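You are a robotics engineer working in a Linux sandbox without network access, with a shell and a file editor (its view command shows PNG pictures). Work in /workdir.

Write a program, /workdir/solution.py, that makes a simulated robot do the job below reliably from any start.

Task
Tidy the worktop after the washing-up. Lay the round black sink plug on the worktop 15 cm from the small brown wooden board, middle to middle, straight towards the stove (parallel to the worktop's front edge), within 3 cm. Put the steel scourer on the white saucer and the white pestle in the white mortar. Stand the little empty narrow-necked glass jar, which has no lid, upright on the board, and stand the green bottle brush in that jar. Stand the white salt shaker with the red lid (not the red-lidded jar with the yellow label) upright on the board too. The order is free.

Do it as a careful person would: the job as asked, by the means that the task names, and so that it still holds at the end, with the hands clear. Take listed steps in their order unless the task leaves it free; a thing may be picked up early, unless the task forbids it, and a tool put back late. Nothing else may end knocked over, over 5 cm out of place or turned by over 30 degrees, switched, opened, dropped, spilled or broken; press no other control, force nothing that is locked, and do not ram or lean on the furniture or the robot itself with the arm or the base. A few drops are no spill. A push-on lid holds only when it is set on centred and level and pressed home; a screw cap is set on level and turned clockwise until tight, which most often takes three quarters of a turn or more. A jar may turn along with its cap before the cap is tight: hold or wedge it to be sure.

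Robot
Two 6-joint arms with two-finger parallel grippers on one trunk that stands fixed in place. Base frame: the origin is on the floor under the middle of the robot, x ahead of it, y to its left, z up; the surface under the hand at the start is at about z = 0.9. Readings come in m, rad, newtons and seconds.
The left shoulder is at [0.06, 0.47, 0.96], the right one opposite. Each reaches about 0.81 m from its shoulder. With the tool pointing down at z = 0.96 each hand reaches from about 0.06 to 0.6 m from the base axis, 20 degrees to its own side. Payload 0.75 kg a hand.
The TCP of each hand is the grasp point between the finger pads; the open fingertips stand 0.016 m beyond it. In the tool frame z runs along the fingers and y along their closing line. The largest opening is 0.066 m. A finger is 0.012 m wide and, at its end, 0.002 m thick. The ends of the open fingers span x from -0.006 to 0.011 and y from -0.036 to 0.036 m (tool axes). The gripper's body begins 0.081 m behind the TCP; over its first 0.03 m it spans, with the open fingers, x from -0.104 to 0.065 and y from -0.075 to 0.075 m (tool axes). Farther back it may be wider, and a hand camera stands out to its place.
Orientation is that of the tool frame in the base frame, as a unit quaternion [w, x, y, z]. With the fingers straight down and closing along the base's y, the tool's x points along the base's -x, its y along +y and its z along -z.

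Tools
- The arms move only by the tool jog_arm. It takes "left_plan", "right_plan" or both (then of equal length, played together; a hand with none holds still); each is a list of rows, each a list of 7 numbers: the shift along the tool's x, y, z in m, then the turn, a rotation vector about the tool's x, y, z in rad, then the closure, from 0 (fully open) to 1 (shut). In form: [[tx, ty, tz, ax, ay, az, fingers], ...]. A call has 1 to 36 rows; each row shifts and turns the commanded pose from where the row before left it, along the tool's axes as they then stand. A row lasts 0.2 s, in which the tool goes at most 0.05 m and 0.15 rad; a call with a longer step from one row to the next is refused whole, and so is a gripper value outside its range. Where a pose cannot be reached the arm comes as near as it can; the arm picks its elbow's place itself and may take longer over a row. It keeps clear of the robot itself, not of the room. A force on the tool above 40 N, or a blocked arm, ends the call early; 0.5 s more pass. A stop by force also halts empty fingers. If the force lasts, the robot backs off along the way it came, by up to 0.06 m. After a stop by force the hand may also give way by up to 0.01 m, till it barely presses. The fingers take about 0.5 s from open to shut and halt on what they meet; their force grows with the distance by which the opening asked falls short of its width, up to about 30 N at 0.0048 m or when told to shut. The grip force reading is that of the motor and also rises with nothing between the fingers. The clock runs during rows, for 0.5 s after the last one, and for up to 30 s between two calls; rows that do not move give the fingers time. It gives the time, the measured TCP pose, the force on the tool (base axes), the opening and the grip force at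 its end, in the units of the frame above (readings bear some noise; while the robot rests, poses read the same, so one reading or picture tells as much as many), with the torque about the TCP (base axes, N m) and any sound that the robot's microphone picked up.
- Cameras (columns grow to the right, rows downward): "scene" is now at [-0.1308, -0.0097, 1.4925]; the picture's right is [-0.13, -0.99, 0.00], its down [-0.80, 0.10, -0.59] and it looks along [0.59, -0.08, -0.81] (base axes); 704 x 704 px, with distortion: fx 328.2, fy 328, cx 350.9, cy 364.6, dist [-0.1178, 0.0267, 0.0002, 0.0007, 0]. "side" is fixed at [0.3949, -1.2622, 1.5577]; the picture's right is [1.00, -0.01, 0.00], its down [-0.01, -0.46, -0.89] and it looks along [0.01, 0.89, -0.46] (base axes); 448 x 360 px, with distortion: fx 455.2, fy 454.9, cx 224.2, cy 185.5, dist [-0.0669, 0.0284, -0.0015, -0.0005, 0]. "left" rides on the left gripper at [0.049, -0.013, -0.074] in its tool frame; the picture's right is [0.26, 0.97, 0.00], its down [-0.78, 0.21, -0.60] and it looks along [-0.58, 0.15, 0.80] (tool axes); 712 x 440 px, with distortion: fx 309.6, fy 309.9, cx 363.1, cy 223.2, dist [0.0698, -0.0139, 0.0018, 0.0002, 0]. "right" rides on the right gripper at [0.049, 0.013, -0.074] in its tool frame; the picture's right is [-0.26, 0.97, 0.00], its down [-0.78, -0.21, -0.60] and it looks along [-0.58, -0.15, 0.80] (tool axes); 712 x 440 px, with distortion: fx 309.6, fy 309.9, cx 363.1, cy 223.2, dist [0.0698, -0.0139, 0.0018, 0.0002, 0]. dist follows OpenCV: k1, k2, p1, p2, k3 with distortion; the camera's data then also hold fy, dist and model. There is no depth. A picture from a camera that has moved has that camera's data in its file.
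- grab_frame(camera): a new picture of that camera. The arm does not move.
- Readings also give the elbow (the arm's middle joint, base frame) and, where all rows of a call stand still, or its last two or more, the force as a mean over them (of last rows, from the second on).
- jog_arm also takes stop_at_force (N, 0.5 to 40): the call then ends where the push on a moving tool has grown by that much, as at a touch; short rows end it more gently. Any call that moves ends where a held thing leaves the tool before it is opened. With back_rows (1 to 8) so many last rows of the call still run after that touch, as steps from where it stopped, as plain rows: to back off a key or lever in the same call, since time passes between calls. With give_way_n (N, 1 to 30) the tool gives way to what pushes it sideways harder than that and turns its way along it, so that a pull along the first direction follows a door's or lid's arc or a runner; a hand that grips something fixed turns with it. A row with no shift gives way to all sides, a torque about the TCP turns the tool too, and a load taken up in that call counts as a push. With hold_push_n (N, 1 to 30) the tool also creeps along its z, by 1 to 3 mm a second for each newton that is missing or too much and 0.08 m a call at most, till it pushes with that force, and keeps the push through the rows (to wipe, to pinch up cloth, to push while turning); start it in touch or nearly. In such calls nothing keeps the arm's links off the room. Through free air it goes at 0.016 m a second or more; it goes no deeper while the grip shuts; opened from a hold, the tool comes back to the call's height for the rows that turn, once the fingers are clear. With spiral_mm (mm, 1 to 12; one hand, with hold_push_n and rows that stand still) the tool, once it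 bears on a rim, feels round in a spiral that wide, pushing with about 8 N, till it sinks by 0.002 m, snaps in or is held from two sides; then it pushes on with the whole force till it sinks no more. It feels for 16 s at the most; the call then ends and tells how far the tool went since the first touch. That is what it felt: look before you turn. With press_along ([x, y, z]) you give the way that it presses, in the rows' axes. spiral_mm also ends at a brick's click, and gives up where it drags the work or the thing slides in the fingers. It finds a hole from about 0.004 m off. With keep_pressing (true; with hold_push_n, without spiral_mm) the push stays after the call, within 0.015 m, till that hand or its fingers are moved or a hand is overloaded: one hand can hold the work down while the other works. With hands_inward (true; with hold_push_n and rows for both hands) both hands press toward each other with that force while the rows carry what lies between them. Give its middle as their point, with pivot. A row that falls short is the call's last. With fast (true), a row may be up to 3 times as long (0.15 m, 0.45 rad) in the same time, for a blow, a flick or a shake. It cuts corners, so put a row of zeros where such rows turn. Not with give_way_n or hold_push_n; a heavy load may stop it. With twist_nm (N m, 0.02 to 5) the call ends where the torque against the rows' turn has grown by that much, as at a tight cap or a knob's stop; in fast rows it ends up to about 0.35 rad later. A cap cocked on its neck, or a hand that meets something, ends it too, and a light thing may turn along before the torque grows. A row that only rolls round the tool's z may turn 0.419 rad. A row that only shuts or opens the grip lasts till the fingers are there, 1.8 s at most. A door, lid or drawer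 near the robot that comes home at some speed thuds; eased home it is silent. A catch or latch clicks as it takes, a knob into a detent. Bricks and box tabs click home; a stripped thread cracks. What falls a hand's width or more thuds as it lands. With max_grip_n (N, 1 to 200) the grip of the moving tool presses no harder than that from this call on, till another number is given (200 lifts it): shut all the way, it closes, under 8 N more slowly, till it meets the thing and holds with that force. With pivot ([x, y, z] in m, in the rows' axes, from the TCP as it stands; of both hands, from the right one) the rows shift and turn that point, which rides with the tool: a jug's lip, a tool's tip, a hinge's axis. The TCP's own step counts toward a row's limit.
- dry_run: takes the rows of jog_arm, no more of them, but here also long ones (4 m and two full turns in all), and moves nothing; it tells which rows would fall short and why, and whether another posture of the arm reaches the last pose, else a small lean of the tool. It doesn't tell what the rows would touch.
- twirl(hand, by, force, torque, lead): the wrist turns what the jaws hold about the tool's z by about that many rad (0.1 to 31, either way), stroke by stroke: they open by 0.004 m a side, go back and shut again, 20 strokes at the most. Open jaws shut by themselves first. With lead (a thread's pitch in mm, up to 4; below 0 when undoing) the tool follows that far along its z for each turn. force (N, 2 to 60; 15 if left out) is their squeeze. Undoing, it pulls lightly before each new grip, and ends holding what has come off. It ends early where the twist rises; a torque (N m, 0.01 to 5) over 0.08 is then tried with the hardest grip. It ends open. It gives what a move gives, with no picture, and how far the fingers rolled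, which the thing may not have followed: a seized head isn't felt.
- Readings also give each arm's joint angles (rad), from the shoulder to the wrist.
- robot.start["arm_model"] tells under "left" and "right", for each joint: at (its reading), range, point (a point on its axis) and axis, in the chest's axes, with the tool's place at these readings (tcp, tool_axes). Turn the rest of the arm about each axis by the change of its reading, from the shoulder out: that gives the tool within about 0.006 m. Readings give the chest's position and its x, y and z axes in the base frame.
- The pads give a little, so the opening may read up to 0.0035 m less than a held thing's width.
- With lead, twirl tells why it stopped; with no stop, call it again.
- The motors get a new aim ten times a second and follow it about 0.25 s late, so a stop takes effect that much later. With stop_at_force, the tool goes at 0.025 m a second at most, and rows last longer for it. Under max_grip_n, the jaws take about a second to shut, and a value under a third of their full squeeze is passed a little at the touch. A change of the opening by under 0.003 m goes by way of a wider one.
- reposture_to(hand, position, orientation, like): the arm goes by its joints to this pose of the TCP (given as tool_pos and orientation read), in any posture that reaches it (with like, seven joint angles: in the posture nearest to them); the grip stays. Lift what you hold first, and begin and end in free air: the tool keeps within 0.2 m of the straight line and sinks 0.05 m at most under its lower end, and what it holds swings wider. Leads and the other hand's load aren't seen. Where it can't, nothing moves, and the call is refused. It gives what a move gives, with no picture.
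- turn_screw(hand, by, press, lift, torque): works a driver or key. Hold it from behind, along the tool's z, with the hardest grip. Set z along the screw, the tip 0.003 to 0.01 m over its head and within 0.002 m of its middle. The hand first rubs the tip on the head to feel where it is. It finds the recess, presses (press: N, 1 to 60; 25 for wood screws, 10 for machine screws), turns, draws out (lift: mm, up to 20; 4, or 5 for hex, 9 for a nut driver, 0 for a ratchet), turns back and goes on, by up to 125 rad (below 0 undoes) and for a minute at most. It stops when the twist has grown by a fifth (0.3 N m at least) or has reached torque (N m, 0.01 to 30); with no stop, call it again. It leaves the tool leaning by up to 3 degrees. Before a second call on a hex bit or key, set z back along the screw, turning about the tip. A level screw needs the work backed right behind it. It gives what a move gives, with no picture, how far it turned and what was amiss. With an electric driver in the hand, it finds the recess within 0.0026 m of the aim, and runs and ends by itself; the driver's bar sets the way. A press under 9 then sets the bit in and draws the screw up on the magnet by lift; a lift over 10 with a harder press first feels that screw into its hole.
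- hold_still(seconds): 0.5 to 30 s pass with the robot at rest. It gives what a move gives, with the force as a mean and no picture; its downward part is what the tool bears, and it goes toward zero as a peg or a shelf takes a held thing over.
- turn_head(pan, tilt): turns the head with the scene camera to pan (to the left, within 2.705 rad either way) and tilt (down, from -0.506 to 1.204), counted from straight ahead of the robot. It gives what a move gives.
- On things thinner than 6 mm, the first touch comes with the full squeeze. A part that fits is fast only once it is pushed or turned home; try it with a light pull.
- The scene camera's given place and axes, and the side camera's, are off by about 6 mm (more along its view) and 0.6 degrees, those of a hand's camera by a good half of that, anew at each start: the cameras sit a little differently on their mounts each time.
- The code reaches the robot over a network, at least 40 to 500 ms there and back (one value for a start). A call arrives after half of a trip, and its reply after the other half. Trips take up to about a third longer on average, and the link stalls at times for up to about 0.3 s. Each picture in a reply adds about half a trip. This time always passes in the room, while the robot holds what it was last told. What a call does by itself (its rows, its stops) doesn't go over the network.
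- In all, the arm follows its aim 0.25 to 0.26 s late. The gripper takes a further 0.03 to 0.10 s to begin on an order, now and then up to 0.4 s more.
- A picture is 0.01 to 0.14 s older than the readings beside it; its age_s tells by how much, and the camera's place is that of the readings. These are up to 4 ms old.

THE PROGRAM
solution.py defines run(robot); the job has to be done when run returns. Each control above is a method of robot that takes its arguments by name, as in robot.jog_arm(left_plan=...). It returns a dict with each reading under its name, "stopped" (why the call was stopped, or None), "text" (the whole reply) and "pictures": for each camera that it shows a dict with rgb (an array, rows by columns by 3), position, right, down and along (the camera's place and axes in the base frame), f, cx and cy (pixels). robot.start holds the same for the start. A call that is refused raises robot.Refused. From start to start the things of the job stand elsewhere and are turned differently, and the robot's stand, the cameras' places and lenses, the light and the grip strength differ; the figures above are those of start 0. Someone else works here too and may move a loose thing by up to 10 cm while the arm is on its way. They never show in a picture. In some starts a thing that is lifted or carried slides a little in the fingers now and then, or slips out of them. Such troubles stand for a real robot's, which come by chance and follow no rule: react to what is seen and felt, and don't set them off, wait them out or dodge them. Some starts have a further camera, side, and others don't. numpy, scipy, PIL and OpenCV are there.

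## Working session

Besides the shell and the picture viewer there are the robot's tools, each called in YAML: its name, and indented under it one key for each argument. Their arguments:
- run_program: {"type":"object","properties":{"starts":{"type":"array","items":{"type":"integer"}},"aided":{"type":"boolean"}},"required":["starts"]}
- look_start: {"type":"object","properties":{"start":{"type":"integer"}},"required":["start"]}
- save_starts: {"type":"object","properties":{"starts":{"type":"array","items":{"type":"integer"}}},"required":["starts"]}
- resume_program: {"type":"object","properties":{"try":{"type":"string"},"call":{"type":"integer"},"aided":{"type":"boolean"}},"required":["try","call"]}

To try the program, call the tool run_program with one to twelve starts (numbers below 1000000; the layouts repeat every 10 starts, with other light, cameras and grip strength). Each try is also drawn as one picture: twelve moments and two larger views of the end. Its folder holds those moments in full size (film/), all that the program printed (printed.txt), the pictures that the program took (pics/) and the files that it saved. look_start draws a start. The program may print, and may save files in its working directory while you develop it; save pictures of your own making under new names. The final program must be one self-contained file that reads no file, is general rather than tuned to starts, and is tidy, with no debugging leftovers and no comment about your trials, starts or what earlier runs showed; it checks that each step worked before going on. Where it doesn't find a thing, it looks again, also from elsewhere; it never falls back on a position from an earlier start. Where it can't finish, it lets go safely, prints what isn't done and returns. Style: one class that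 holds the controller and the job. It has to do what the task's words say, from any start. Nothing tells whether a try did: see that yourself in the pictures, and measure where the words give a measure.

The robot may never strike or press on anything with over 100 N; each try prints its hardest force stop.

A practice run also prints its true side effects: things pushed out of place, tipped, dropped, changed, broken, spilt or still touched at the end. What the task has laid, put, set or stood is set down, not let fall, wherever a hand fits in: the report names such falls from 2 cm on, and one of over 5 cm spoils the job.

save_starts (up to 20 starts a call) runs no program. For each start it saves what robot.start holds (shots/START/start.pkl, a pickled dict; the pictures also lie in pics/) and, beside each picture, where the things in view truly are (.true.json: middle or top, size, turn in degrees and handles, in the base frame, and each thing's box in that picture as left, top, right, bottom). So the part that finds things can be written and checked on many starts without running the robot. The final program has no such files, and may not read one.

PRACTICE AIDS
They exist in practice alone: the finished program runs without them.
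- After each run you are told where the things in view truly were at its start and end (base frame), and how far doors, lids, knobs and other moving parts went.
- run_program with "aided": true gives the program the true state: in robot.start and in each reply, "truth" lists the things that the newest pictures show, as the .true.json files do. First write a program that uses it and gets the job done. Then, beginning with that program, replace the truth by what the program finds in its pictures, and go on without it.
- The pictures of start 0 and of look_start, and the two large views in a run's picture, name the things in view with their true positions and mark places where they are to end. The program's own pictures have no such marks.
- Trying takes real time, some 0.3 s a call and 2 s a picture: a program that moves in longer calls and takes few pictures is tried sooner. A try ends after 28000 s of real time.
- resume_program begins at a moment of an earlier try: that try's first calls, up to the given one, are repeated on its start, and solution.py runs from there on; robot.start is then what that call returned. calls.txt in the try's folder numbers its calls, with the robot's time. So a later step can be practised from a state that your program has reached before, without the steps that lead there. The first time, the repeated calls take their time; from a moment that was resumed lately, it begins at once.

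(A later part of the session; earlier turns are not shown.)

run_program:
  starts: [603,693,713,27,830,410]

```text
start 603: the program ran to its end; ended at 368 s after 299 calls; force stops 0; side effects: none; picture: runs/037_start603/film.png
truly, at the start (base frame, m): sink plug middle [0.353, 0.221, 0.912], turned -104.0 degrees; worktop beside the sink top [0.44, 0.18, 0.9], turned -90.0 degrees; steel scourer middle [0.465, 0.223, 0.915], turned -158.0 degrees; saucer middle [0.42, 0.472, 0.91], turned -177.0 degrees; pestle middle [0.551, 0.215, 0.962], turned -13.0 degrees; mortar middle [0.639, 0.422, 0.933], turned -46.0 degrees; bottle brush jar middle [0.659, 0.175, 0.946], turned 6.0 degrees; small wooden board middle [0.442, 0.103, 0.906], turned -90.0 degrees; bottle brush middle [0.389, -0.19, 0.907], turned 0.0 degrees; soap bottle top [0.659, 0.175, 0.905], turned 6.0 degrees; salt shaker middle [0.743, 0.234, 0.956], turned 93.0 degrees; big saucepan lid middle [0.448, -0.474, 0.926], turned 91.0 degrees; kettle lid middle [0.525, -0.289, 1.143], turned to -0.0 degrees (shut 0.0, open 82.0); kettle switch middle [0.458, -0.374, 0.938], turned to -0.0 degrees (shut 0.0, open 14.0); electric kettle middle [0.507, -0.312, 1.036], turned -128.0 degrees; browning dial middle [0.61, -0.428, 0.952], turned to 0.0 degrees (shut 0.0, open 270.0)
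truly, at the end (base frame, m): sink plug middle [0.447, -0.046, 0.912], turned -118.0 degrees; worktop beside the sink top [0.44, 0.18, 0.9], turned -90.0 degrees; steel scourer middle [0.408, 0.469, 0.919], turned -126.0 degrees; saucer middle [0.415, 0.474, 0.91], turned -177.0 degrees; pestle middle [0.625, 0.43, 0.954], turned 14.0 degrees; mortar middle [0.639, 0.422, 0.933], turned -46.0 degrees; bottle brush jar middle [0.401, 0.102, 0.958], turned -14.0 degrees; small wooden board middle [0.443, 0.102, 0.906], turned -90.0 degrees; bottle brush middle [0.405, 0.1, 1.012], turned 135.0 degrees; soap bottle top [0.401, 0.102, 0.917], turned -14.0 degrees; salt shaker middle [0.482, 0.101, 0.968], turned 82.0 degrees; kettle lid middle [0.525, -0.289, 1.143], turned to -0.0 degrees (shut 0.0, open 82.0); big saucepan lid middle [0.448, -0.474, 0.926], turned 91.0 degrees; kettle switch middle [0.458, -0.374, 0.938], turned to -0.0 degrees (shut 0.0, open 14.0); electric kettle middle [0.507, -0.312, 1.036], turned -128.0 degrees; browning dial middle [0.61, -0.428, 0.952], turned to 0.0 degrees (shut 0.0, open 270.0)
truly, parts that move: kettle lid turns from 0 (shut) to 82 (open) degrees: -0 at the start, -0 to -0 on the way, -0 at the end; kettle switch turns from 0 (shut) to 14 (open) degrees: -0 at the start, -0 to -0 on the way, -0 at the end; browning dial turns from 0 (shut) to 270 (open) degrees: 0 at the start, 0 to 0 on the way, 0 at the end
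The worktop is tidy.

start 693: the program ran to its end; ended at 450 s after 295 calls; force stops 0; side effects: none; picture: runs/037_start693/film.png
truly, at the start (base frame, m): sink plug middle [0.353, 0.221, 0.912], turned -104.0 degrees; worktop beside the sink top [0.44, 0.18, 0.9], turned -90.0 degrees; steel scourer middle [0.465, 0.223, 0.915], turned -158.0 degrees; saucer middle [0.42, 0.472, 0.91], turned -177.0 degrees; pestle middle [0.551, 0.215, 0.962], turned -13.0 degrees; mortar middle [0.639, 0.422, 0.933], turned -46.0 degrees; bottle brush jar middle [0.659, 0.175, 0.946], turned 6.0 degrees; small wooden board middle [0.442, 0.103, 0.906], turned -90.0 degrees; bottle brush middle [0.389, -0.19, 0.907], turned 0.0 degrees; soap bottle top [0.659, 0.175, 0.905], turned 6.0 degrees; salt shaker middle [0.743, 0.234, 0.956], turned 93.0 degrees; big saucepan lid middle [0.448, -0.474, 0.926], turned 91.0 degrees; kettle lid middle [0.525, -0.289, 1.143], turned to -0.0 degrees (shut 0.0, open 82.0); kettle switch middle [0.458, -0.374, 0.938], turned to -0.0 degrees (shut 0.0, open 14.0); electric kettle middle [0.507, -0.312, 1.036], turned -128.0 degrees; browning dial middle [0.61, -0.428, 0.952], turned to 0.0 degrees (shut 0.0, open 270.0)
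truly, at the end (base frame, m): sink plug middle [0.442, -0.047, 0.912], turned -118.0 degrees; worktop beside the sink top [0.44, 0.18, 0.9], turned -90.0 degrees; steel scourer middle [0.412, 0.474, 0.92], turned -128.0 degrees; saucer middle [0.415, 0.472, 0.91], turned -177.0 degrees; pestle middle [0.648, 0.424, 0.974], turned 11.0 degrees; mortar middle [0.639, 0.422, 0.933], turned -46.0 degrees; bottle brush jar middle [0.399, 0.09, 0.958], turned -16.0 degrees; small wooden board middle [0.442, 0.103, 0.906], turned -90.0 degrees; bottle brush middle [0.395, 0.085, 1.012], turned 136.0 degrees; soap bottle top [0.399, 0.09, 0.917], turned -16.0 degrees; salt shaker middle [0.487, 0.122, 0.968], turned 36.0 degrees; kettle lid middle [0.525, -0.289, 1.143], turned to -0.0 degrees (shut 0.0, open 82.0); big saucepan lid middle [0.448, -0.474, 0.926], turned 91.0 degrees; kettle switch middle [0.458, -0.374, 0.938], turned to -0.0 degrees (shut 0.0, open 14.0); electric kettle middle [0.507, -0.312, 1.036], turned -128.0 degrees; browning dial middle [0.61, -0.428, 0.952], turned to 0.0 degrees (shut 0.0, open 270.0)
truly, parts that move: kettle lid turns from 0 (shut) to 82 (open) degrees: -0 at the start, -0 to -0 on the way, -0 at the end; kettle switch turns from 0 (shut) to 14 (open) degrees: -0 at the start, -0 to -0 on the way, -0 at the end; browning dial turns from 0 (shut) to 270 (open) degrees: 0 at the start, 0 to 0 on the way, 0 at the end
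The worktop is tidy.

start 713: the program ran to its end; ended at 478 s after 309 calls; force stops 0; side effects: none; picture: runs/037_start713/film.png
truly, at the start (base frame, m): sink plug middle [0.353, 0.221, 0.912], turned -104.0 degrees; worktop beside the sink top [0.44, 0.18, 0.9], turned -90.0 degrees; steel scourer middle [0.465, 0.223, 0.915], turned -158.0 degrees; saucer middle [0.42, 0.472, 0.91], turned -177.0 degrees; pestle middle [0.551, 0.215, 0.962], turned -13.0 degrees; mortar middle [0.639, 0.422, 0.933], turned -46.0 degrees; bottle brush jar middle [0.659, 0.175, 0.946], turned 6.0 degrees; small wooden board middle [0.442, 0.103, 0.906], turned -90.0 degrees; bottle brush middle [0.389, -0.19, 0.907], turned 0.0 degrees; soap bottle top [0.659, 0.175, 0.905], turned 6.0 degrees; salt shaker middle [0.743, 0.234, 0.956], turned 93.0 degrees; big saucepan lid middle [0.448, -0.474, 0.926], turned 91.0 degrees; kettle lid middle [0.525, -0.289, 1.143], turned to -0.0 degrees (shut 0.0, open 82.0); kettle switch middle [0.458, -0.374, 0.938], turned to -0.0 degrees (shut 0.0, open 14.0); electric kettle middle [0.507, -0.312, 1.036], turned -128.0 degrees; browning dial middle [0.61, -0.428, 0.952], turned to 0.0 degrees (shut 0.0, open 270.0)
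truly, at the end (base frame, m): sink plug middle [0.446, -0.052, 0.912], turned -115.0 degrees; worktop beside the sink top [0.44, 0.18, 0.9], turned -90.0 degrees; steel scourer middle [0.411, 0.469, 0.92], turned -123.0 degrees; saucer middle [0.417, 0.477, 0.91], turned -176.0 degrees; pestle middle [0.641, 0.423, 0.974], turned 10.0 degrees; mortar middle [0.639, 0.422, 0.933], turned -46.0 degrees; bottle brush jar middle [0.397, 0.087, 0.958], turned -16.0 degrees; small wooden board middle [0.442, 0.103, 0.906], turned -90.0 degrees; bottle brush middle [0.394, 0.082, 1.012], turned 137.0 degrees; soap bottle top [0.397, 0.087, 0.917], turned -16.0 degrees; salt shaker middle [0.488, 0.114, 0.968], turned 36.0 degrees; kettle lid middle [0.525, -0.289, 1.143], turned to -0.0 degrees (shut 0.0, open 82.0); big saucepan lid middle [0.448, -0.474, 0.926], turned 91.0 degrees; kettle switch middle [0.458, -0.374, 0.938], turned to -0.0 degrees (shut 0.0, open 14.0); electric kettle middle [0.507, -0.312, 1.036], turned -128.0 degrees; browning dial middle [0.61, -0.428, 0.952], turned to 0.0 degrees (shut 0.0, open 270.0)
truly, parts that move: kettle lid turns from 0 (shut) to 82 (open) degrees: -0 at the start, -0 to -0 on the way, -0 at the end; kettle switch turns from 0 (shut) to 14 (open) degrees: -0 at the start, -0 to -0 on the way, -0 at the end; browning dial turns from 0 (shut) to 270 (open) degrees: 0 at the start, 0 to 0 on the way, 0 at the end
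The worktop is tidy.

start 27: the program ran to its end; ended at 368 s after 288 calls; force stops 0; side effects: none; picture: runs/037_start27/film.png
truly, at the start (base frame, m): sink plug middle [0.37, 0.2, 0.912], turned -90.0 degrees; worktop beside the sink top [0.44, 0.13, 0.9], turned -90.0 degrees; steel scourer middle [0.482, 0.201, 0.915], turned 94.0 degrees; saucer middle [0.368, 0.423, 0.91], turned -164.0 degrees; pestle middle [0.577, 0.13, 0.962], turned -65.0 degrees; mortar middle [0.615, 0.322, 0.933], turned 56.0 degrees; bottle brush jar middle [0.541, -0.019, 0.946], turned -87.0 degrees; small wooden board middle [0.404, 0.04, 0.906], turned -90.0 degrees; bottle brush middle [0.389, -0.24, 0.907], turned 0.0 degrees; soap bottle top [0.541, -0.019, 0.905], turned -87.0 degrees; salt shaker middle [0.696, 0.149, 0.956], turned 89.0 degrees; kettle lid middle [0.525, -0.339, 1.143], turned to -0.0 degrees (shut 0.0, open 82.0); electric kettle middle [0.507, -0.362, 1.036], turned -128.0 degrees; salt shaker lid middle [0.696, 0.149, 1.004], turned 89.0 degrees; kettle base middle [0.528, -0.335, 0.911], turned -128.0 degrees; kettle switch middle [0.458, -0.424, 0.938], turned to -0.0 degrees (shut 0.0, open 14.0)
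truly, at the end (base frame, m): sink plug middle [0.41, -0.111, 0.912], turned -121.0 degrees; worktop beside the sink top [0.44, 0.13, 0.9], turned -90.0 degrees; steel scourer middle [0.367, 0.425, 0.92], turned 125.0 degrees; saucer middle [0.364, 0.426, 0.91], turned -162.0 degrees; pestle middle [0.619, 0.32, 0.974], turned -49.0 degrees; mortar middle [0.615, 0.322, 0.933], turned 56.0 degrees; bottle brush jar middle [0.364, 0.051, 0.958], turned -70.0 degrees; small wooden board middle [0.404, 0.04, 0.906], turned -90.0 degrees; bottle brush middle [0.364, 0.051, 1.012], turned 137.0 degrees; soap bottle top [0.364, 0.051, 0.917], turned -70.0 degrees; salt shaker middle [0.441, 0.056, 0.968], turned 69.0 degrees; kettle lid middle [0.525, -0.339, 1.143], turned to -0.0 degrees (shut 0.0, open 82.0); big saucepan lid middle [0.448, -0.524, 0.926], turned 91.0 degrees; kettle switch middle [0.458, -0.424, 0.938], turned to -0.0 degrees (shut 0.0, open 14.0); electric kettle middle [0.507, -0.362, 1.036], turned -128.0 degrees; kettle base middle [0.528, -0.335, 0.911], turned -128.0 degrees
truly, parts that move: kettle lid turns from 0 (shut) to 82 (open) degrees: -0 at the start, -0 to -0 on the way, -0 at the end; kettle switch turns from 0 (shut) to 14 (open) degrees: -0 at the start, -0 to -0 on the way, -0 at the end; browning dial turns from 0 (shut) to 270 (open) degrees: 0 at the start, 0 to 0 on the way, 0 at the end
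The worktop is tidy.

start 830: the program ran to its end; ended at 498 s after 330 calls; force stops 0; side effects: none; picture: runs/037_start830/film.png
truly, at the start (base frame, m): sink plug middle [0.306, 0.024, 0.912], turned -10.0 degrees; worktop beside the sink top [0.39, -0.07, 0.9], turned -90.0 degrees; steel scourer middle [0.462, -0.029, 0.915], turned 158.0 degrees; saucer middle [0.361, 0.176, 0.91], turned -157.0 degrees; pestle middle [0.594, -0.138, 0.962], turned -110.0 degrees; mortar middle [0.567, 0.239, 0.933], turned 128.0 degrees; bottle brush jar middle [0.645, -0.201, 0.946], turned -115.0 degrees; small wooden board middle [0.398, -0.204, 0.906], turned -90.0 degrees; bottle brush middle [0.339, -0.44, 0.907], turned 0.0 degrees; soap bottle top [0.645, -0.201, 0.905], turned -115.0 degrees; salt shaker middle [0.595, -0.079, 0.956], turned -88.0 degrees; kettle lid middle [0.475, -0.539, 1.143], turned to -0.0 degrees (shut 0.0, open 82.0); salt shaker lid middle [0.595, -0.079, 1.004], turned -88.0 degrees; electric kettle middle [0.457, -0.562, 1.036], turned -128.0 degrees; pint glass middle [0.505, 0.575, 0.804], turned -90.0 degrees; kettle base middle [0.478, -0.535, 0.911], turned -128.0 degrees
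truly, at the end (base frame, m): sink plug middle [0.405, -0.363, 0.912], turned -60.0 degrees; worktop beside the sink top [0.39, -0.07, 0.9], turned -90.0 degrees; steel scourer middle [0.351, 0.184, 0.92], turned 158.0 degrees; saucer middle [0.361, 0.182, 0.91], turned -156.0 degrees; pestle middle [0.554, 0.244, 0.954], turned -92.0 degrees; mortar middle [0.567, 0.239, 0.933], turned 128.0 degrees; bottle brush jar middle [0.361, -0.203, 0.958], turned -100.0 degrees; small wooden board middle [0.399, -0.203, 0.906], turned -90.0 degrees; bottle brush middle [0.355, -0.207, 1.011], turned 119.0 degrees; soap bottle top [0.361, -0.203, 0.917], turned -100.0 degrees; salt shaker middle [0.442, -0.205, 0.968], turned -90.0 degrees; kettle lid middle [0.475, -0.539, 1.143], turned to -0.0 degrees (shut 0.0, open 82.0); electric kettle middle [0.457, -0.562, 1.036], turned -128.0 degrees; kettle switch middle [0.408, -0.624, 0.938], turned to -0.0 degrees (shut 0.0, open 14.0); salt shaker lid middle [0.442, -0.205, 1.016], turned -90.0 degrees; kettle base middle [0.478, -0.535, 0.911], turned -128.0 degrees
truly, parts that move: kettle lid turns from 0 (shut) to 82 (open) degrees: -0 at the start, -0 to -0 on the way, -0 at the end; kettle switch turns from 0 (shut) to 14 (open) degrees: -0 at the start, -0 to -0 on the way, -0 at the end
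The worktop is tidy.

start 410: the program ran to its end; ended at 413 s after 330 calls; force stops 0; side effects: none; picture: runs/037_start410/film.png
truly, at the start (base frame, m): sink plug middle [0.306, 0.024, 0.912], turned -10.0 degrees; worktop beside the sink top [0.39, -0.07, 0.9], turned -90.0 degrees; steel scourer middle [0.462, -0.029, 0.915], turned 158.0 degrees; saucer middle [0.361, 0.176, 0.91], turned -157.0 degrees; pestle middle [0.594, -0.138, 0.962], turned -110.0 degrees; mortar middle [0.567, 0.239, 0.933], turned 128.0 degrees; bottle brush jar middle [0.645, -0.201, 0.946], turned -115.0 degrees; small wooden board middle [0.398, -0.204, 0.906], turned -90.0 degrees; bottle brush middle [0.339, -0.44, 0.907], turned 0.0 degrees; soap bottle top [0.645, -0.201, 0.905], turned -115.0 degrees; salt shaker middle [0.595, -0.079, 0.956], turned -88.0 degrees; salt shaker lid middle [0.595, -0.079, 1.004], turned -88.0 degrees; kettle lid middle [0.475, -0.539, 1.143], turned to -0.0 degrees (shut 0.0, open 82.0); electric kettle middle [0.457, -0.562, 1.036], turned -128.0 degrees; pint glass middle [0.505, 0.575, 0.804], turned -90.0 degrees; garlic jar lid middle [0.713, -0.087, 1.014], turned -92.0 degrees
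truly, at the end (base frame, m): sink plug middle [0.399, -0.352, 0.912], turned -56.0 degrees; worktop beside the sink top [0.39, -0.07, 0.9], turned -90.0 degrees; steel scourer middle [0.351, 0.184, 0.92], turned 162.0 degrees; saucer middle [0.363, 0.18, 0.91], turned -158.0 degrees; pestle middle [0.554, 0.244, 0.954], turned -92.0 degrees; mortar middle [0.567, 0.239, 0.933], turned 128.0 degrees; bottle brush jar middle [0.351, -0.203, 0.958], turned -98.0 degrees; small wooden board middle [0.398, -0.203, 0.906], turned -90.0 degrees; bottle brush middle [0.345, -0.2, 1.011], turned 122.0 degrees; soap bottle top [0.351, -0.203, 0.917], turned -98.0 degrees; salt shaker middle [0.441, -0.204, 0.968], turned -89.0 degrees; kettle lid middle [0.475, -0.539, 1.143], turned to -0.0 degrees (shut 0.0, open 82.0); electric kettle middle [0.457, -0.562, 1.036], turned -128.0 degrees; kettle switch middle [0.408, -0.624, 0.938], turned to -0.0 degrees (shut 0.0, open 14.0); salt shaker lid middle [0.441, -0.204, 1.016], turned -89.0 degrees; kettle base middle [0.478, -0.535, 0.911], turned -128.0 degrees
truly, parts that move: kettle lid turns from 0 (shut) to 82 (open) degrees: -0 at the start, -0 to -0 on the way, -0 at the end; kettle switch turns from 0 (shut) to 14 (open) degrees: -0 at the start, -0 to -0 on the way, -0 at the end
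The worktop is tidy.
```

run_program:
  starts: [360470,471581,582692,693703,704814,815925,926036,137147,248258,359369,860480,971594]

```text
start 360470: the program ran to its end; ended at 449 s after 337 calls; force stops 0; side effects: none; picture: runs/038_start360470/film.png
truly, at the start (base frame, m): sink plug middle [0.306, 0.024, 0.912], turned -10.0 degrees; worktop beside the sink top [0.39, -0.07, 0.9], turned -90.0 degrees; steel scourer middle [0.462, -0.029, 0.915], turned 158.0 degrees; saucer middle [0.361, 0.176, 0.91], turned -157.0 degrees; pestle middle [0.594, -0.138, 0.962], turned -110.0 degrees; mortar middle [0.567, 0.239, 0.933], turned 128.0 degrees; bottle brush jar middle [0.645, -0.201, 0.946], turned -115.0 degrees; small wooden board middle [0.398, -0.204, 0.906], turned -90.0 degrees; bottle brush middle [0.339, -0.44, 0.907], turned 0.0 degrees; soap bottle top [0.645, -0.201, 0.905], turned -115.0 degrees; salt shaker middle [0.595, -0.079, 0.956], turned -88.0 degrees; salt shaker lid middle [0.595, -0.079, 1.004], turned -88.0 degrees; kettle lid middle [0.475, -0.539, 1.143], turned to -0.0 degrees (shut 0.0, open 82.0); electric kettle middle [0.457, -0.562, 1.036], turned -128.0 degrees; garlic jar lid middle [0.713, -0.087, 1.014], turned -92.0 degrees
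truly, at the end (base frame, m): sink plug middle [0.4, -0.353, 0.912], turned -60.0 degrees; worktop beside the sink top [0.39, -0.07, 0.9], turned -90.0 degrees; steel scourer middle [0.341, 0.194, 0.92], turned 157.0 degrees; saucer middle [0.361, 0.179, 0.91], turned -157.0 degrees; pestle middle [0.554, 0.246, 0.954], turned -90.0 degrees; mortar middle [0.567, 0.239, 0.933], turned 128.0 degrees; bottle brush jar middle [0.352, -0.204, 0.958], turned -99.0 degrees; small wooden board middle [0.399, -0.203, 0.906], turned -90.0 degrees; bottle brush middle [0.348, -0.208, 1.012], turned 118.0 degrees; soap bottle top [0.352, -0.204, 0.917], turned -99.0 degrees; salt shaker middle [0.44, -0.204, 0.968], turned -90.0 degrees; kettle lid middle [0.475, -0.539, 1.143], turned to -0.0 degrees (shut 0.0, open 82.0); electric kettle middle [0.457, -0.562, 1.036], turned -128.0 degrees; kettle switch middle [0.408, -0.624, 0.938], turned to -0.0 degrees (shut 0.0, open 14.0); salt shaker lid middle [0.44, -0.204, 1.016], turned -90.0 degrees; kettle base middle [0.478, -0.535, 0.911], turned -128.0 degrees
truly, parts that move: kettle lid turns from 0 (shut) to 82 (open) degrees: -0 at the start, -0 to -0 on the way, -0 at the end; kettle switch turns from 0 (shut) to 14 (open) degrees: -0 at the start, -0 to -0 on the way, -0 at the end
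The worktop is tidy.

start 471581: the program ran to its end; ended at 420 s after 293 calls; force stops 0; side effects: none; picture: runs/038_start471581/film.png
truly, at the start (base frame, m): sink plug middle [0.308, 0.097, 0.912], turned -31.0 degrees; worktop beside the sink top [0.39, 0.03, 0.9], turned -90.0 degrees; steel scourer middle [0.425, 0.099, 0.915], turned 157.0 degrees; saucer middle [0.346, 0.289, 0.91], turned -43.0 degrees; pestle middle [0.532, 0.221, 0.962], turned 48.0 degrees; mortar middle [0.554, 0.373, 0.933], turned -146.0 degrees; bottle brush jar middle [0.636, 0.105, 0.946], turned 83.0 degrees; small wooden board middle [0.399, -0.079, 0.906], turned -90.0 degrees; bottle brush middle [0.339, -0.34, 0.907], turned 0.0 degrees; soap bottle top [0.636, 0.105, 0.905], turned 83.0 degrees; salt shaker middle [0.541, 0.1, 0.956], turned -80.0 degrees; kettle lid middle [0.475, -0.439, 1.143], turned to -0.0 degrees (shut 0.0, open 82.0); electric kettle middle [0.457, -0.462, 1.036], turned -128.0 degrees; kettle switch middle [0.408, -0.524, 0.938], turned to -0.0 degrees (shut 0.0, open 14.0); big saucepan lid middle [0.398, -0.624, 0.926], turned 91.0 degrees; kettle base middle [0.478, -0.435, 0.911], turned -128.0 degrees
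truly, at the end (base frame, m): sink plug middle [0.401, -0.23, 0.912], turned -62.0 degrees; worktop beside the sink top [0.39, 0.03, 0.9], turned -90.0 degrees; steel scourer middle [0.335, 0.288, 0.92], turned 168.0 degrees; saucer middle [0.34, 0.287, 0.91], turned -45.0 degrees; pestle middle [0.539, 0.369, 0.954], turned 58.0 degrees; mortar middle [0.554, 0.373, 0.933], turned -146.0 degrees; bottle brush jar middle [0.343, -0.068, 0.958], turned 55.0 degrees; small wooden board middle [0.399, -0.079, 0.906], turned -90.0 degrees; bottle brush middle [0.338, -0.07, 1.012], turned 133.0 degrees; soap bottle top [0.343, -0.068, 0.917], turned 55.0 degrees; salt shaker middle [0.431, -0.086, 0.968], turned -97.0 degrees; kettle lid middle [0.475, -0.439, 1.143], turned to -0.0 degrees (shut 0.0, open 82.0); electric kettle middle [0.457, -0.462, 1.036], turned -128.0 degrees; kettle switch middle [0.408, -0.524, 0.938], turned to -0.0 degrees (shut 0.0, open 14.0); big saucepan lid middle [0.398, -0.624, 0.926], turned 91.0 degrees; kettle base middle [0.478, -0.435, 0.911], turned -128.0 degrees
truly, parts that move: kettle lid turns from 0 (shut) to 82 (open) degrees: -0 at the start, -0 to -0 on the way, -0 at the end; kettle switch turns from 0 (shut) to 14 (open) degrees: -0 at the start, -0 to -0 on the way, -0 at the end
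The worktop is tidy.

start 582692: the program ran to its end; ended at 407 s after 282 calls; force stops 0; side effects: none; picture: runs/038_start582692/film.png
truly, at the start (base frame, m): sink plug middle [0.269, 0.161, 0.912], turned 92.0 degrees; worktop beside the sink top [0.39, 0.03, 0.9], turned -90.0 degrees; steel scourer middle [0.442, 0.136, 0.915], turned 43.0 degrees; saucer middle [0.358, 0.355, 0.91], turned 169.0 degrees; pestle middle [0.521, 0.162, 0.962], turned 147.0 degrees; mortar middle [0.563, 0.303, 0.933], turned -83.0 degrees; bottle brush jar middle [0.515, 0.027, 0.946], turned 152.0 degrees; small wooden board middle [0.337, -0.038, 0.906], turned -90.0 degrees; bottle brush middle [0.339, -0.34, 0.907], turned 0.0 degrees; soap bottle top [0.515, 0.027, 0.905], turned 152.0 degrees; salt shaker middle [0.63, 0.014, 0.956], turned -105.0 degrees; kettle lid middle [0.475, -0.439, 1.143], turned to -0.0 degrees (shut 0.0, open 82.0); electric kettle middle [0.457, -0.462, 1.036], turned -128.0 degrees; kettle switch middle [0.408, -0.524, 0.938], turned to -0.0 degrees (shut 0.0, open 14.0); big saucepan lid middle [0.398, -0.624, 0.926], turned 91.0 degrees; kettle base middle [0.478, -0.435, 0.911], turned -128.0 degrees
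truly, at the end (base frame, m): sink plug middle [0.332, -0.184, 0.912], turned 66.0 degrees; worktop beside the sink top [0.39, 0.03, 0.9], turned -90.0 degrees; steel scourer middle [0.345, 0.347, 0.92], turned 53.0 degrees; saucer middle [0.357, 0.355, 0.91], turned 167.0 degrees; pestle middle [0.562, 0.291, 0.974], turned 162.0 degrees; mortar middle [0.563, 0.303, 0.933], turned -83.0 degrees; bottle brush jar middle [0.292, -0.057, 0.958], turned 130.0 degrees; small wooden board middle [0.337, -0.038, 0.906], turned -90.0 degrees; bottle brush middle [0.288, -0.06, 1.012], turned 139.0 degrees; soap bottle top [0.292, -0.057, 0.917], turned 130.0 degrees; salt shaker middle [0.377, -0.024, 0.968], turned -133.0 degrees; kettle lid middle [0.475, -0.439, 1.143], turned to -0.0 degrees (shut 0.0, open 82.0); electric kettle middle [0.457, -0.462, 1.036], turned -128.0 degrees; kettle switch middle [0.408, -0.524, 0.938], turned to -0.0 degrees (shut 0.0, open 14.0); big saucepan lid middle [0.398, -0.624, 0.926], turned 91.0 degrees; kettle base middle [0.478, -0.435, 0.911], turned -128.0 degrees
truly, parts that move: kettle lid turns from 0 (shut) to 82 (open) degrees: -0 at the start, -0 to -0 on the way, -0 at the end; kettle switch turns from 0 (shut) to 14 (open) degrees: -0 at the start, -0 to -0 on the way, -0 at the end; toaster cancel button slides from 0 (shut) to 4 (open) mm: -0 at the start, -0 to -0 on the way, -0 at the end
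The worktop is tidy.

start 693703: the program ran to its end; ended at 375 s after 291 calls; force stops 0; side effects: none; picture: runs/038_start693703/film.png
truly, at the start (base frame, m): sink plug middle [0.353, 0.221, 0.912], turned -104.0 degrees; worktop beside the sink top [0.44, 0.18, 0.9], turned -90.0 degrees; steel scourer middle [0.465, 0.223, 0.915], turned -158.0 degrees; saucer middle [0.42, 0.472, 0.91], turned -177.0 degrees; pestle middle [0.551, 0.215, 0.962], turned -13.0 degrees; mortar middle [0.639, 0.422, 0.933], turned -46.0 degrees; bottle brush jar middle [0.659, 0.175, 0.946], turned 6.0 degrees; small wooden board middle [0.442, 0.103, 0.906], turned -90.0 degrees; bottle brush middle [0.389, -0.19, 0.907], turned 0.0 degrees; soap bottle top [0.659, 0.175, 0.905], turned 6.0 degrees; salt shaker middle [0.743, 0.234, 0.956], turned 93.0 degrees; big saucepan lid middle [0.448, -0.474, 0.926], turned 91.0 degrees; kettle lid middle [0.525, -0.289, 1.143], turned to -0.0 degrees (shut 0.0, open 82.0); kettle switch middle [0.458, -0.374, 0.938], turned to -0.0 degrees (shut 0.0, open 14.0); electric kettle middle [0.507, -0.312, 1.036], turned -128.0 degrees; browning dial middle [0.61, -0.428, 0.952], turned to 0.0 degrees (shut 0.0, open 270.0)
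truly, at the end (base frame, m): sink plug middle [0.445, -0.047, 0.912], turned -115.0 degrees; worktop beside the sink top [0.44, 0.18, 0.9], turned -90.0 degrees; steel scourer middle [0.412, 0.471, 0.919], turned -129.0 degrees; saucer middle [0.416, 0.472, 0.91], turned -177.0 degrees; pestle middle [0.645, 0.424, 0.974], turned 11.0 degrees; mortar middle [0.639, 0.422, 0.933], turned -46.0 degrees; bottle brush jar middle [0.4, 0.083, 0.958], turned -16.0 degrees; small wooden board middle [0.442, 0.103, 0.906], turned -90.0 degrees; bottle brush middle [0.394, 0.082, 1.012], turned 134.0 degrees; soap bottle top [0.4, 0.083, 0.917], turned -16.0 degrees; salt shaker middle [0.481, 0.116, 0.968], turned 34.0 degrees; kettle lid middle [0.525, -0.289, 1.143], turned to -0.0 degrees (shut 0.0, open 82.0); big saucepan lid middle [0.448, -0.474, 0.926], turned 91.0 degrees; kettle switch middle [0.458, -0.374, 0.938], turned to -0.0 degrees (shut 0.0, open 14.0); electric kettle middle [0.507, -0.312, 1.036], turned -128.0 degrees; browning dial middle [0.61, -0.428, 0.952], turned to 0.0 degrees (shut 0.0, open 270.0)
truly, parts that move: kettle lid turns from 0 (shut) to 82 (open) degrees: -0 at the start, -0 to -0 on the way, -0 at the end; kettle switch turns from 0 (shut) to 14 (open) degrees: -0 at the start, -0 to -0 on the way, -0 at the end; browning dial turns from 0 (shut) to 270 (open) degrees: 0 at the start, 0 to 0 on the way, 0 at the end
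The worktop is tidy.

start 704814: the program ran to its end; ended at 431 s after 276 calls; force stops 0; side effects: none; picture: runs/038_start704814/film.png
truly, at the start (base frame, m): sink plug middle [0.38, -0.033, 0.912], turned 0.0 degrees; worktop beside the sink top [0.44, -0.12, 0.9], turned -90.0 degrees; steel scourer middle [0.478, 0.049, 0.915], turned -89.0 degrees; saucer middle [0.378, 0.175, 0.91], turned -86.0 degrees; pestle middle [0.467, -0.076, 0.962], turned -168.0 degrees; mortar middle [0.665, 0.226, 0.933], turned -38.0 degrees; bottle brush jar middle [0.598, -0.124, 0.946], turned -78.0 degrees; small wooden board middle [0.413, -0.184, 0.906], turned -90.0 degrees; bottle brush middle [0.389, -0.49, 0.907], turned 0.0 degrees; soap bottle top [0.598, -0.124, 0.905], turned -78.0 degrees; salt shaker middle [0.681, -0.103, 0.956], turned -120.0 degrees; salt shaker lid middle [0.681, -0.103, 1.004], turned -120.0 degrees
truly, at the end (base frame, m): sink plug middle [0.419, -0.328, 0.912], turned -32.0 degrees; worktop beside the sink top [0.44, -0.12, 0.9], turned -90.0 degrees; steel scourer middle [0.359, 0.179, 0.92], turned -89.0 degrees; saucer middle [0.372, 0.175, 0.91], turned -88.0 degrees; pestle middle [0.656, 0.21, 0.974], turned -138.0 degrees; mortar middle [0.665, 0.226, 0.933], turned -38.0 degrees; bottle brush jar middle [0.37, -0.164, 0.958], turned -65.0 degrees; small wooden board middle [0.413, -0.184, 0.906], turned -90.0 degrees; bottle brush middle [0.373, -0.169, 1.012], turned 126.0 degrees; soap bottle top [0.37, -0.164, 0.917], turned -65.0 degrees; salt shaker middle [0.452, -0.204, 0.968], turned -71.0 degrees; kettle lid middle [0.525, -0.589, 1.143], turned to -0.0 degrees (shut 0.0,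 open 82.0); electric kettle middle [0.507, -0.612, 1.036], turned -128.0 degrees; kettle switch middle [0.458, -0.674, 0.938], turned to -0.0 degrees (shut 0.0, open 14.0); salt shaker lid middle [0.452, -0.204, 1.016], turned -71.0 degrees; kettle base middle [0.528, -0.585, 0.911], turned -128.0 degrees
truly, parts that move: kettle lid turns from 0 (shut) to 82 (open) degrees: -0 at the start, -0 to -0 on the way, -0 at the end; kettle switch turns from 0 (shut) to 14 (open) degrees: -0 at the start, -0 to -0 on the way, -0 at the end
The worktop is tidy.

start 815925: the program ran to its end; ended at 373 s after 289 calls; force stops 0; side effects: none; picture: runs/038_start815925/film.png
truly, at the start (base frame, m): sink plug middle [0.358, 0.172, 0.912], turned -125.0 degrees; worktop beside the sink top [0.44, 0.13, 0.9], turned -90.0 degrees; steel scourer middle [0.472, 0.19, 0.915], turned -79.0 degrees; saucer middle [0.392, 0.378, 0.91], turned -148.0 degrees; pestle middle [0.569, 0.135, 0.962], turned 132.0 degrees; mortar middle [0.669, 0.415, 0.933], turned 172.0 degrees; bottle brush jar middle [0.596, 0.251, 0.946], turned -91.0 degrees; small wooden board middle [0.422, 0.051, 0.906], turned -90.0 degrees; bottle brush middle [0.389, -0.24, 0.907], turned 0.0 degrees; soap bottle top [0.596, 0.251, 0.905], turned -91.0 degrees; salt shaker middle [0.691, 0.139, 0.956], turned -23.0 degrees; kettle lid middle [0.525, -0.339, 1.143], turned to -0.0 degrees (shut 0.0, open 82.0); big saucepan lid middle [0.448, -0.524, 0.926], turned 91.0 degrees; kettle switch middle [0.458, -0.424, 0.938], turned to -0.0 degrees (shut 0.0, open 14.0); electric kettle middle [0.507, -0.362, 1.036], turned -128.0 degrees; kettle base middle [0.528, -0.335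, 0.911], turned -128.0 degrees
truly, at the end (base frame, m): sink plug middle [0.425, -0.105, 0.912], turned -140.0 degrees; worktop beside the sink top [0.44, 0.13, 0.9], turned -90.0 degrees; steel scourer middle [0.386, 0.382, 0.92], turned -64.0 degrees; saucer middle [0.389, 0.376, 0.91], turned -149.0 degrees; pestle middle [0.654, 0.415, 0.954], turned 149.0 degrees; mortar middle [0.669, 0.415, 0.933], turned 172.0 degrees; bottle brush jar middle [0.379, 0.048, 0.958], turned -146.0 degrees; small wooden board middle [0.422, 0.052, 0.906], turned -90.0 degrees; bottle brush middle [0.374, 0.051, 1.012], turned 137.0 degrees; soap bottle top [0.379, 0.048, 0.917], turned -146.0 degrees; salt shaker middle [0.463, 0.05, 0.968], turned -42.0 degrees; kettle lid middle [0.525, -0.339, 1.143], turned to -0.0 degrees (shut 0.0, open 82.0); big saucepan lid middle [0.448, -0.524, 0.926], turned 91.0 degrees; kettle switch middle [0.458, -0.424, 0.938], turned to -0.0 degrees (shut 0.0, open 14.0); electric kettle middle [0.507, -0.362, 1.036], turned -128.0 degrees; kettle base middle [0.528, -0.335, 0.911], turned -128.0 degrees
truly, parts that move: kettle lid turns from 0 (shut) to 82 (open) degrees: -0 at the start, -0 to -0 on the way, -0 at the end; kettle switch turns from 0 (shut) to 14 (open) degrees: -0 at the start, -0 to -0 on the way, -0 at the end
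The worktop is tidy.

start 926036: the program ran to its end; ended at 391 s after 272 calls; force stops 0; side effects: none; picture: runs/038_start926036/film.png
truly, at the start (base frame, m): sink plug middle [0.371, 0.159, 0.912], turned 116.0 degrees; worktop beside the sink top [0.39, 0.03, 0.9], turned -90.0 degrees; steel scourer middle [0.4, 0.072, 0.915], turned 157.0 degrees; saucer middle [0.386, 0.341, 0.91], turned 174.0 degrees; pestle middle [0.505, 0.073, 0.962], turned -68.0 degrees; mortar middle [0.602, 0.281, 0.933], turned -33.0 degrees; bottle brush jar middle [0.568, -0.116, 0.946], turned 41.0 degrees; small wooden board middle [0.408, -0.079, 0.906], turned -90.0 degrees; bottle brush middle [0.339, -0.34, 0.907], turned 0.0 degrees; soap bottle top [0.568, -0.116, 0.905], turned 41.0 degrees; salt shaker middle [0.645, 0.093, 0.956], turned 9.0 degrees; salt shaker lid middle [0.645, 0.093, 1.004], turned 9.0 degrees; kettle lid middle [0.475, -0.439, 1.143], turned to -0.0 degrees (shut 0.0, open 82.0); electric kettle middle [0.457, -0.462, 1.036], turned -128.0 degrees
truly, at the end (base frame, m): sink plug middle [0.412, -0.227, 0.912], turned 86.0 degrees; worktop beside the sink top [0.39, 0.03, 0.9], turned -90.0 degrees; steel scourer middle [0.364, 0.34, 0.92], turned 179.0 degrees; saucer middle [0.38, 0.337, 0.91], turned 175.0 degrees; pestle middle [0.605, 0.275, 0.974], turned -45.0 degrees; mortar middle [0.602, 0.281, 0.933], turned -33.0 degrees; bottle brush jar middle [0.365, -0.068, 0.958], turned 48.0 degrees; small wooden board middle [0.408, -0.079, 0.906], turned -90.0 degrees; bottle brush middle [0.361, -0.073, 1.012], turned 132.0 degrees; soap bottle top [0.365, -0.068, 0.917], turned 48.0 degrees;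 salt shaker middle [0.447, -0.067, 0.968], turned -13.0 degrees; kettle lid middle [0.475, -0.439, 1.143], turned to -0.0 degrees (shut 0.0, open 82.0); electric kettle middle [0.457, -0.462, 1.036], turned -128.0 degrees; kettle switch middle [0.408, -0.524, 0.938], turned to -0.0 degrees (shut 0.0, open 14.0); big saucepan lid middle [0.398, -0.624, 0.926], turned 91.0 degrees; kettle base middle [0.478, -0.435, 0.911], turned -128.0 degrees
truly, parts that move: kettle lid turns from 0 (shut) to 82 (open) degrees: -0 at the start, -0 to -0 on the way, -0 at the end; kettle switch turns from 0 (shut) to 14 (open) degrees: -0 at the start, -0 to -0 on the way, -0 at the end
The worktop is tidy.

start 137147: the program ran to its end; ended at 377 s after 286 calls; force stops 0; side effects: none; picture: runs/038_start137147/film.png
truly, at the start (base frame, m): sink plug middle [0.37, 0.2, 0.912], turned -90.0 degrees; worktop beside the sink top [0.44, 0.13, 0.9], turned -90.0 degrees; steel scourer middle [0.482, 0.201, 0.915], turned 94.0 degrees; saucer middle [0.368, 0.423, 0.91], turned -164.0 degrees; pestle middle [0.577, 0.13, 0.962], turned -65.0 degrees; mortar middle [0.615, 0.322, 0.933], turned 56.0 degrees; bottle brush jar middle [0.541, -0.019, 0.946], turned -87.0 degrees; small wooden board middle [0.404, 0.04, 0.906], turned -90.0 degrees; bottle brush middle [0.389, -0.24, 0.907], turned 0.0 degrees; soap bottle top [0.541, -0.019, 0.905], turned -87.0 degrees; salt shaker middle [0.696, 0.149, 0.956], turned 89.0 degrees; kettle lid middle [0.525, -0.339, 1.143], turned to -0.0 degrees (shut 0.0, open 82.0); electric kettle middle [0.507, -0.362, 1.036], turned -128.0 degrees; salt shaker lid middle [0.696, 0.149, 1.004], turned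 89.0 degrees; kettle base middle [0.528, -0.335, 0.911], turned -128.0 degrees; kettle switch middle [0.458, -0.424, 0.938], turned to -0.0 degrees (shut 0.0, open 14.0)
truly, at the end (base frame, m): sink plug middle [0.407, -0.113, 0.912], turned -117.0 degrees; worktop beside the sink top [0.44, 0.13, 0.9], turned -90.0 degrees; steel scourer middle [0.371, 0.421, 0.92], turned 117.0 degrees; saucer middle [0.366, 0.423, 0.91], turned -164.0 degrees; pestle middle [0.615, 0.322, 0.974], turned -47.0 degrees; mortar middle [0.615, 0.322, 0.933], turned 56.0 degrees; bottle brush jar middle [0.363, 0.028, 0.958], turned -72.0 degrees; small wooden board middle [0.404, 0.039, 0.906], turned -90.0 degrees; bottle brush middle [0.36, 0.023, 1.012], turned 135.0 degrees; soap bottle top [0.363, 0.028, 0.917], turned -72.0 degrees; salt shaker middle [0.437, 0.058, 0.968], turned 68.0 degrees; kettle lid middle [0.525, -0.339, 1.143], turned to -0.0 degrees (shut 0.0, open 82.0); big saucepan lid middle [0.448, -0.524, 0.926], turned 91.0 degrees; kettle switch middle [0.458, -0.424, 0.938], turned to -0.0 degrees (shut 0.0, open 14.0); electric kettle middle [0.507, -0.362, 1.036], turned -128.0 degrees; kettle base middle [0.528, -0.335, 0.911], turned -128.0 degrees
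truly, parts that move: kettle lid turns from 0 (shut) to 82 (open) degrees: -0 at the start, -0 to -0 on the way, -0 at the end; kettle switch turns from 0 (shut) to 14 (open) degrees: -0 at the start, -0 to -0 on the way, -0 at the end
The worktop is tidy.

start 248258: the program ran to its end; ended at 486 s after 277 calls; force stops 0; side effects: none; picture: runs/038_start248258/film.png
truly, at the start (base frame, m): sink plug middle [0.329, 0.078, 0.912], turned 178.0 degrees; worktop beside the sink top [0.39, 0.03, 0.9], turned -90.0 degrees; steel scourer middle [0.512, 0.144, 0.915], turned -97.0 degrees; saucer middle [0.359, 0.291, 0.91], turned -23.0 degrees; pestle middle [0.432, 0.024, 0.962], turned 174.0 degrees; mortar middle [0.648, 0.34, 0.933], turned -101.0 degrees; bottle brush jar middle [0.534, -0.042, 0.946], turned 135.0 degrees; small wooden board middle [0.406, -0.098, 0.906], turned -90.0 degrees; bottle brush middle [0.339, -0.34, 0.907], turned 0.0 degrees; soap bottle top [0.534, -0.042, 0.905], turned 135.0 degrees; salt shaker middle [0.652, 0.122, 0.956], turned 43.0 degrees; kettle lid middle [0.475, -0.439, 1.143], turned to -0.0 degrees (shut 0.0, open 82.0); salt shaker lid middle [0.652, 0.122, 1.004], turned 43.0 degrees; electric kettle middle [0.457, -0.462, 1.036], turned -128.0 degrees
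truly, at the end (base frame, m): sink plug middle [0.396, -0.242, 0.912], turned 148.0 degrees; worktop beside the sink top [0.39, 0.03, 0.9], turned -90.0 degrees; steel scourer middle [0.34, 0.304, 0.92], turned -103.0 degrees; saucer middle [0.354, 0.294, 0.91], turned -22.0 degrees; pestle middle [0.656, 0.335, 0.974], turned -148.0 degrees; mortar middle [0.648, 0.34, 0.933], turned -101.0 degrees; bottle brush jar middle [0.361, -0.095, 0.958], turned 120.0 degrees; small wooden board middle [0.406, -0.098, 0.906], turned -90.0 degrees; bottle brush middle [0.362, -0.09, 1.012], turned 131.0 degrees; soap bottle top [0.361, -0.095, 0.917], turned 120.0 degrees; salt shaker middle [0.448, -0.119, 0.968], turned 17.0 degrees; kettle lid middle [0.475, -0.439, 1.143], turned to -0.0 degrees (shut 0.0, open 82.0); electric kettle middle [0.457, -0.462, 1.036], turned -128.0 degrees; kettle switch middle [0.408, -0.524, 0.938], turned to -0.0 degrees (shut 0.0, open 14.0); big saucepan lid middle [0.398, -0.624, 0.926], turned 91.0 degrees; kettle base middle [0.478, -0.435, 0.911], turned -128.0 degrees
truly, parts that move: kettle lid turns from 0 (shut) to 82 (open) degrees: -0 at the start, -0 to -0 on the way, -0 at the end; kettle switch turns from 0 (shut) to 14 (open) degrees: -0 at the start, -0 to -0 on the way, -0 at the end
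The worktop is tidy.

start 359369: the program ran to its end; ended at 417 s after 278 calls; force stops 0; side effects: none; picture: runs/038_start359369/film.png
truly, at the start (base frame, m): sink plug middle [0.339, 0.092, 0.912], turned 74.0 degrees; worktop beside the sink top [0.39, 0.03, 0.9], turned -90.0 degrees; steel scourer middle [0.456, 0.125, 0.915], turned -86.0 degrees; saucer middle [0.342, 0.283, 0.91], turned 84.0 degrees; pestle middle [0.549, 0.14, 0.962], turned 64.0 degrees; mortar middle [0.525, 0.388, 0.933], turned 173.0 degrees; bottle brush jar middle [0.554, -0.126, 0.946], turned 179.0 degrees; small wooden board middle [0.354, -0.05, 0.906], turned -90.0 degrees; bottle brush middle [0.339, -0.34, 0.907], turned 0.0 degrees; soap bottle top [0.554, -0.126, 0.905], turned 179.0 degrees; salt shaker middle [0.659, 0.108, 0.956], turned 157.0 degrees; kettle lid middle [0.475, -0.439, 1.143], turned to -0.0 degrees (shut 0.0, open 82.0); salt shaker lid middle [0.659, 0.108, 1.004], turned 157.0 degrees; electric kettle middle [0.457, -0.462, 1.036], turned -128.0 degrees
truly, at the end (base frame, m): sink plug middle [0.359, -0.197, 0.912], turned 50.0 degrees; worktop beside the sink top [0.39, 0.03, 0.9], turned -90.0 degrees; steel scourer middle [0.333, 0.283, 0.92], turned -83.0 degrees; saucer middle [0.34, 0.282, 0.91], turned 85.0 degrees; pestle middle [0.523, 0.378, 0.974], turned 84.0 degrees; mortar middle [0.525, 0.388, 0.933], turned 173.0 degrees; bottle brush jar middle [0.312, -0.045, 0.958], turned -157.0 degrees; small wooden board middle [0.354, -0.05, 0.906], turned -90.0 degrees; bottle brush middle [0.309, -0.05, 1.012], turned 140.0 degrees; soap bottle top [0.312, -0.045, 0.917], turned -157.0 degrees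; salt shaker middle [0.396, -0.046, 0.968], turned 129.0 degrees; kettle lid middle [0.475, -0.439, 1.143], turned to -0.0 degrees (shut 0.0, open 82.0); electric kettle middle [0.457, -0.462, 1.036], turned -128.0 degrees; kettle switch middle [0.408, -0.524, 0.938], turned to -0.0 degrees (shut 0.0, open 14.0); big saucepan lid middle [0.398, -0.624, 0.926], turned 91.0 degrees; kettle base middle [0.478, -0.435, 0.911], turned -128.0 degrees
truly, parts that move: kettle lid turns from 0 (shut) to 82 (open) degrees: -0 at the start, -0 to -0 on the way, -0 at the end; kettle switch turns from 0 (shut) to 14 (open) degrees: -0 at the start, -0 to -0 on the way, -0 at the end; browning dial turns from 0 (shut) to 270 (open) degrees: 0 at the start, 0 to 0 on the way, 0 at the end
The worktop is tidy.

start 860480: the program ran to its end; ended at 447 s after 323 calls; force stops 0; side effects: none; picture: runs/038_start860480/film.png
truly, at the start (base frame, m): sink plug middle [0.306, 0.024, 0.912], turned -10.0 degrees; worktop beside the sink top [0.39, -0.07, 0.9], turned -90.0 degrees; steel scourer middle [0.462, -0.029, 0.915], turned 158.0 degrees; saucer middle [0.361, 0.176, 0.91], turned -157.0 degrees; pestle middle [0.594, -0.138, 0.962], turned -110.0 degrees; mortar middle [0.567, 0.239, 0.933], turned 128.0 degrees; bottle brush jar middle [0.645, -0.201, 0.946], turned -115.0 degrees; small wooden board middle [0.398, -0.204, 0.906], turned -90.0 degrees; bottle brush middle [0.339, -0.44, 0.907], turned 0.0 degrees; soap bottle top [0.645, -0.201, 0.905], turned -115.0 degrees; salt shaker middle [0.595, -0.079, 0.956], turned -88.0 degrees; kettle lid middle [0.475, -0.539, 1.143], turned to -0.0 degrees (shut 0.0, open 82.0);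 salt shaker lid middle [0.595, -0.079, 1.004], turned -88.0 degrees; electric kettle middle [0.457, -0.562, 1.036], turned -128.0 degrees
truly, at the end (base frame, m): sink plug middle [0.402, -0.348, 0.912], turned -53.0 degrees; worktop beside the sink top [0.39, -0.07, 0.9], turned -90.0 degrees; steel scourer middle [0.351, 0.187, 0.92], turned 165.0 degrees; saucer middle [0.363, 0.18, 0.91], turned -155.0 degrees; pestle middle [0.559, 0.252, 0.954], turned -104.0 degrees; mortar middle [0.567, 0.239, 0.933], turned 128.0 degrees; bottle brush jar middle [0.36, -0.2, 0.958], turned -99.0 degrees; small wooden board middle [0.399, -0.204, 0.906], turned -90.0 degrees; bottle brush middle [0.355, -0.203, 1.011], turned 119.0 degrees; soap bottle top [0.36, -0.2, 0.917], turned -99.0 degrees; salt shaker middle [0.445, -0.201, 0.968], turned -89.0 degrees; kettle lid middle [0.475, -0.539, 1.143], turned to -0.0 degrees (shut 0.0, open 82.0); electric kettle middle [0.457, -0.562, 1.036], turned -128.0 degrees; kettle switch middle [0.408, -0.624, 0.938], turned to -0.0 degrees (shut 0.0, open 14.0); salt shaker lid middle [0.445, -0.201, 1.016], turned -89.0 degrees; kettle base middle [0.478, -0.535, 0.911], turned -128.0 degrees
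truly, parts that move: kettle lid turns from 0 (shut) to 82 (open) degrees: -0 at the start, -0 to -0 on the way, -0 at the end; kettle switch turns from 0 (shut) to 14 (open) degrees: -0 at the start, -0 to -0 on the way, -0 at the end
The worktop is tidy.

start 971594: the program ran to its end; ended at 371 s after 281 calls; force stops 0; side effects: none; picture: runs/038_start971594/film.png
truly, at the start (base frame, m): sink plug middle [0.38, -0.033, 0.912], turned 0.0 degrees; worktop beside the sink top [0.44, -0.12, 0.9], turned -90.0 degrees; steel scourer middle [0.478, 0.049, 0.915], turned -89.0 degrees; saucer middle [0.378, 0.175, 0.91], turned -86.0 degrees; pestle middle [0.467, -0.076, 0.962], turned -168.0 degrees; mortar middle [0.665, 0.226, 0.933], turned -38.0 degrees; bottle brush jar middle [0.598, -0.124, 0.946], turned -78.0 degrees; small wooden board middle [0.413, -0.184, 0.906], turned -90.0 degrees; bottle brush middle [0.389, -0.49, 0.907], turned 0.0 degrees; soap bottle top [0.598, -0.124, 0.905], turned -78.0 degrees; salt shaker middle [0.681, -0.103, 0.956], turned -120.0 degrees; salt shaker lid middle [0.681, -0.103, 1.004], turned -120.0 degrees
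truly, at the end (base frame, m): sink plug middle [0.416, -0.331, 0.912], turned -37.0 degrees; worktop beside the sink top [0.44, -0.12, 0.9], turned -90.0 degrees; steel scourer middle [0.35, 0.193, 0.92], turned -81.0 degrees; saucer middle [0.367, 0.178, 0.91], turned -85.0 degrees; pestle middle [0.679, 0.229, 0.974], turned -135.0 degrees; mortar middle [0.665, 0.226, 0.933], turned -38.0 degrees; bottle brush jar middle [0.358, -0.17, 0.958], turned -70.0 degrees; small wooden board middle [0.414, -0.183, 0.906], turned -90.0 degrees; bottle brush middle [0.354, -0.168, 1.012], turned 126.0 degrees; soap bottle top [0.358, -0.17, 0.917], turned -70.0 degrees; salt shaker middle [0.444, -0.188, 0.968], turned -68.0 degrees; kettle lid middle [0.525, -0.589, 1.143], turned to -0.0 degrees (shut 0.0, open 82.0); electric kettle middle [0.507, -0.612, 1.036], turned -128.0 degrees; kettle switch middle [0.458, -0.674, 0.938], turned to -0.0 degrees (shut 0.0, open 14.0); salt shaker lid middle [0.444, -0.188, 1.016], turned -68.0 degrees; kettle base middle [0.528, -0.585, 0.911], turned -128.0 degrees
truly, parts that move: kettle lid turns from 0 (shut) to 82 (open) degrees: -0 at the start, -0 to -0 on the way, -0 at the end; kettle switch turns from 0 (shut) to 14 (open) degrees: -0 at the start, -0 to -0 on the way, -0 at the end
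The worktop is tidy.
```

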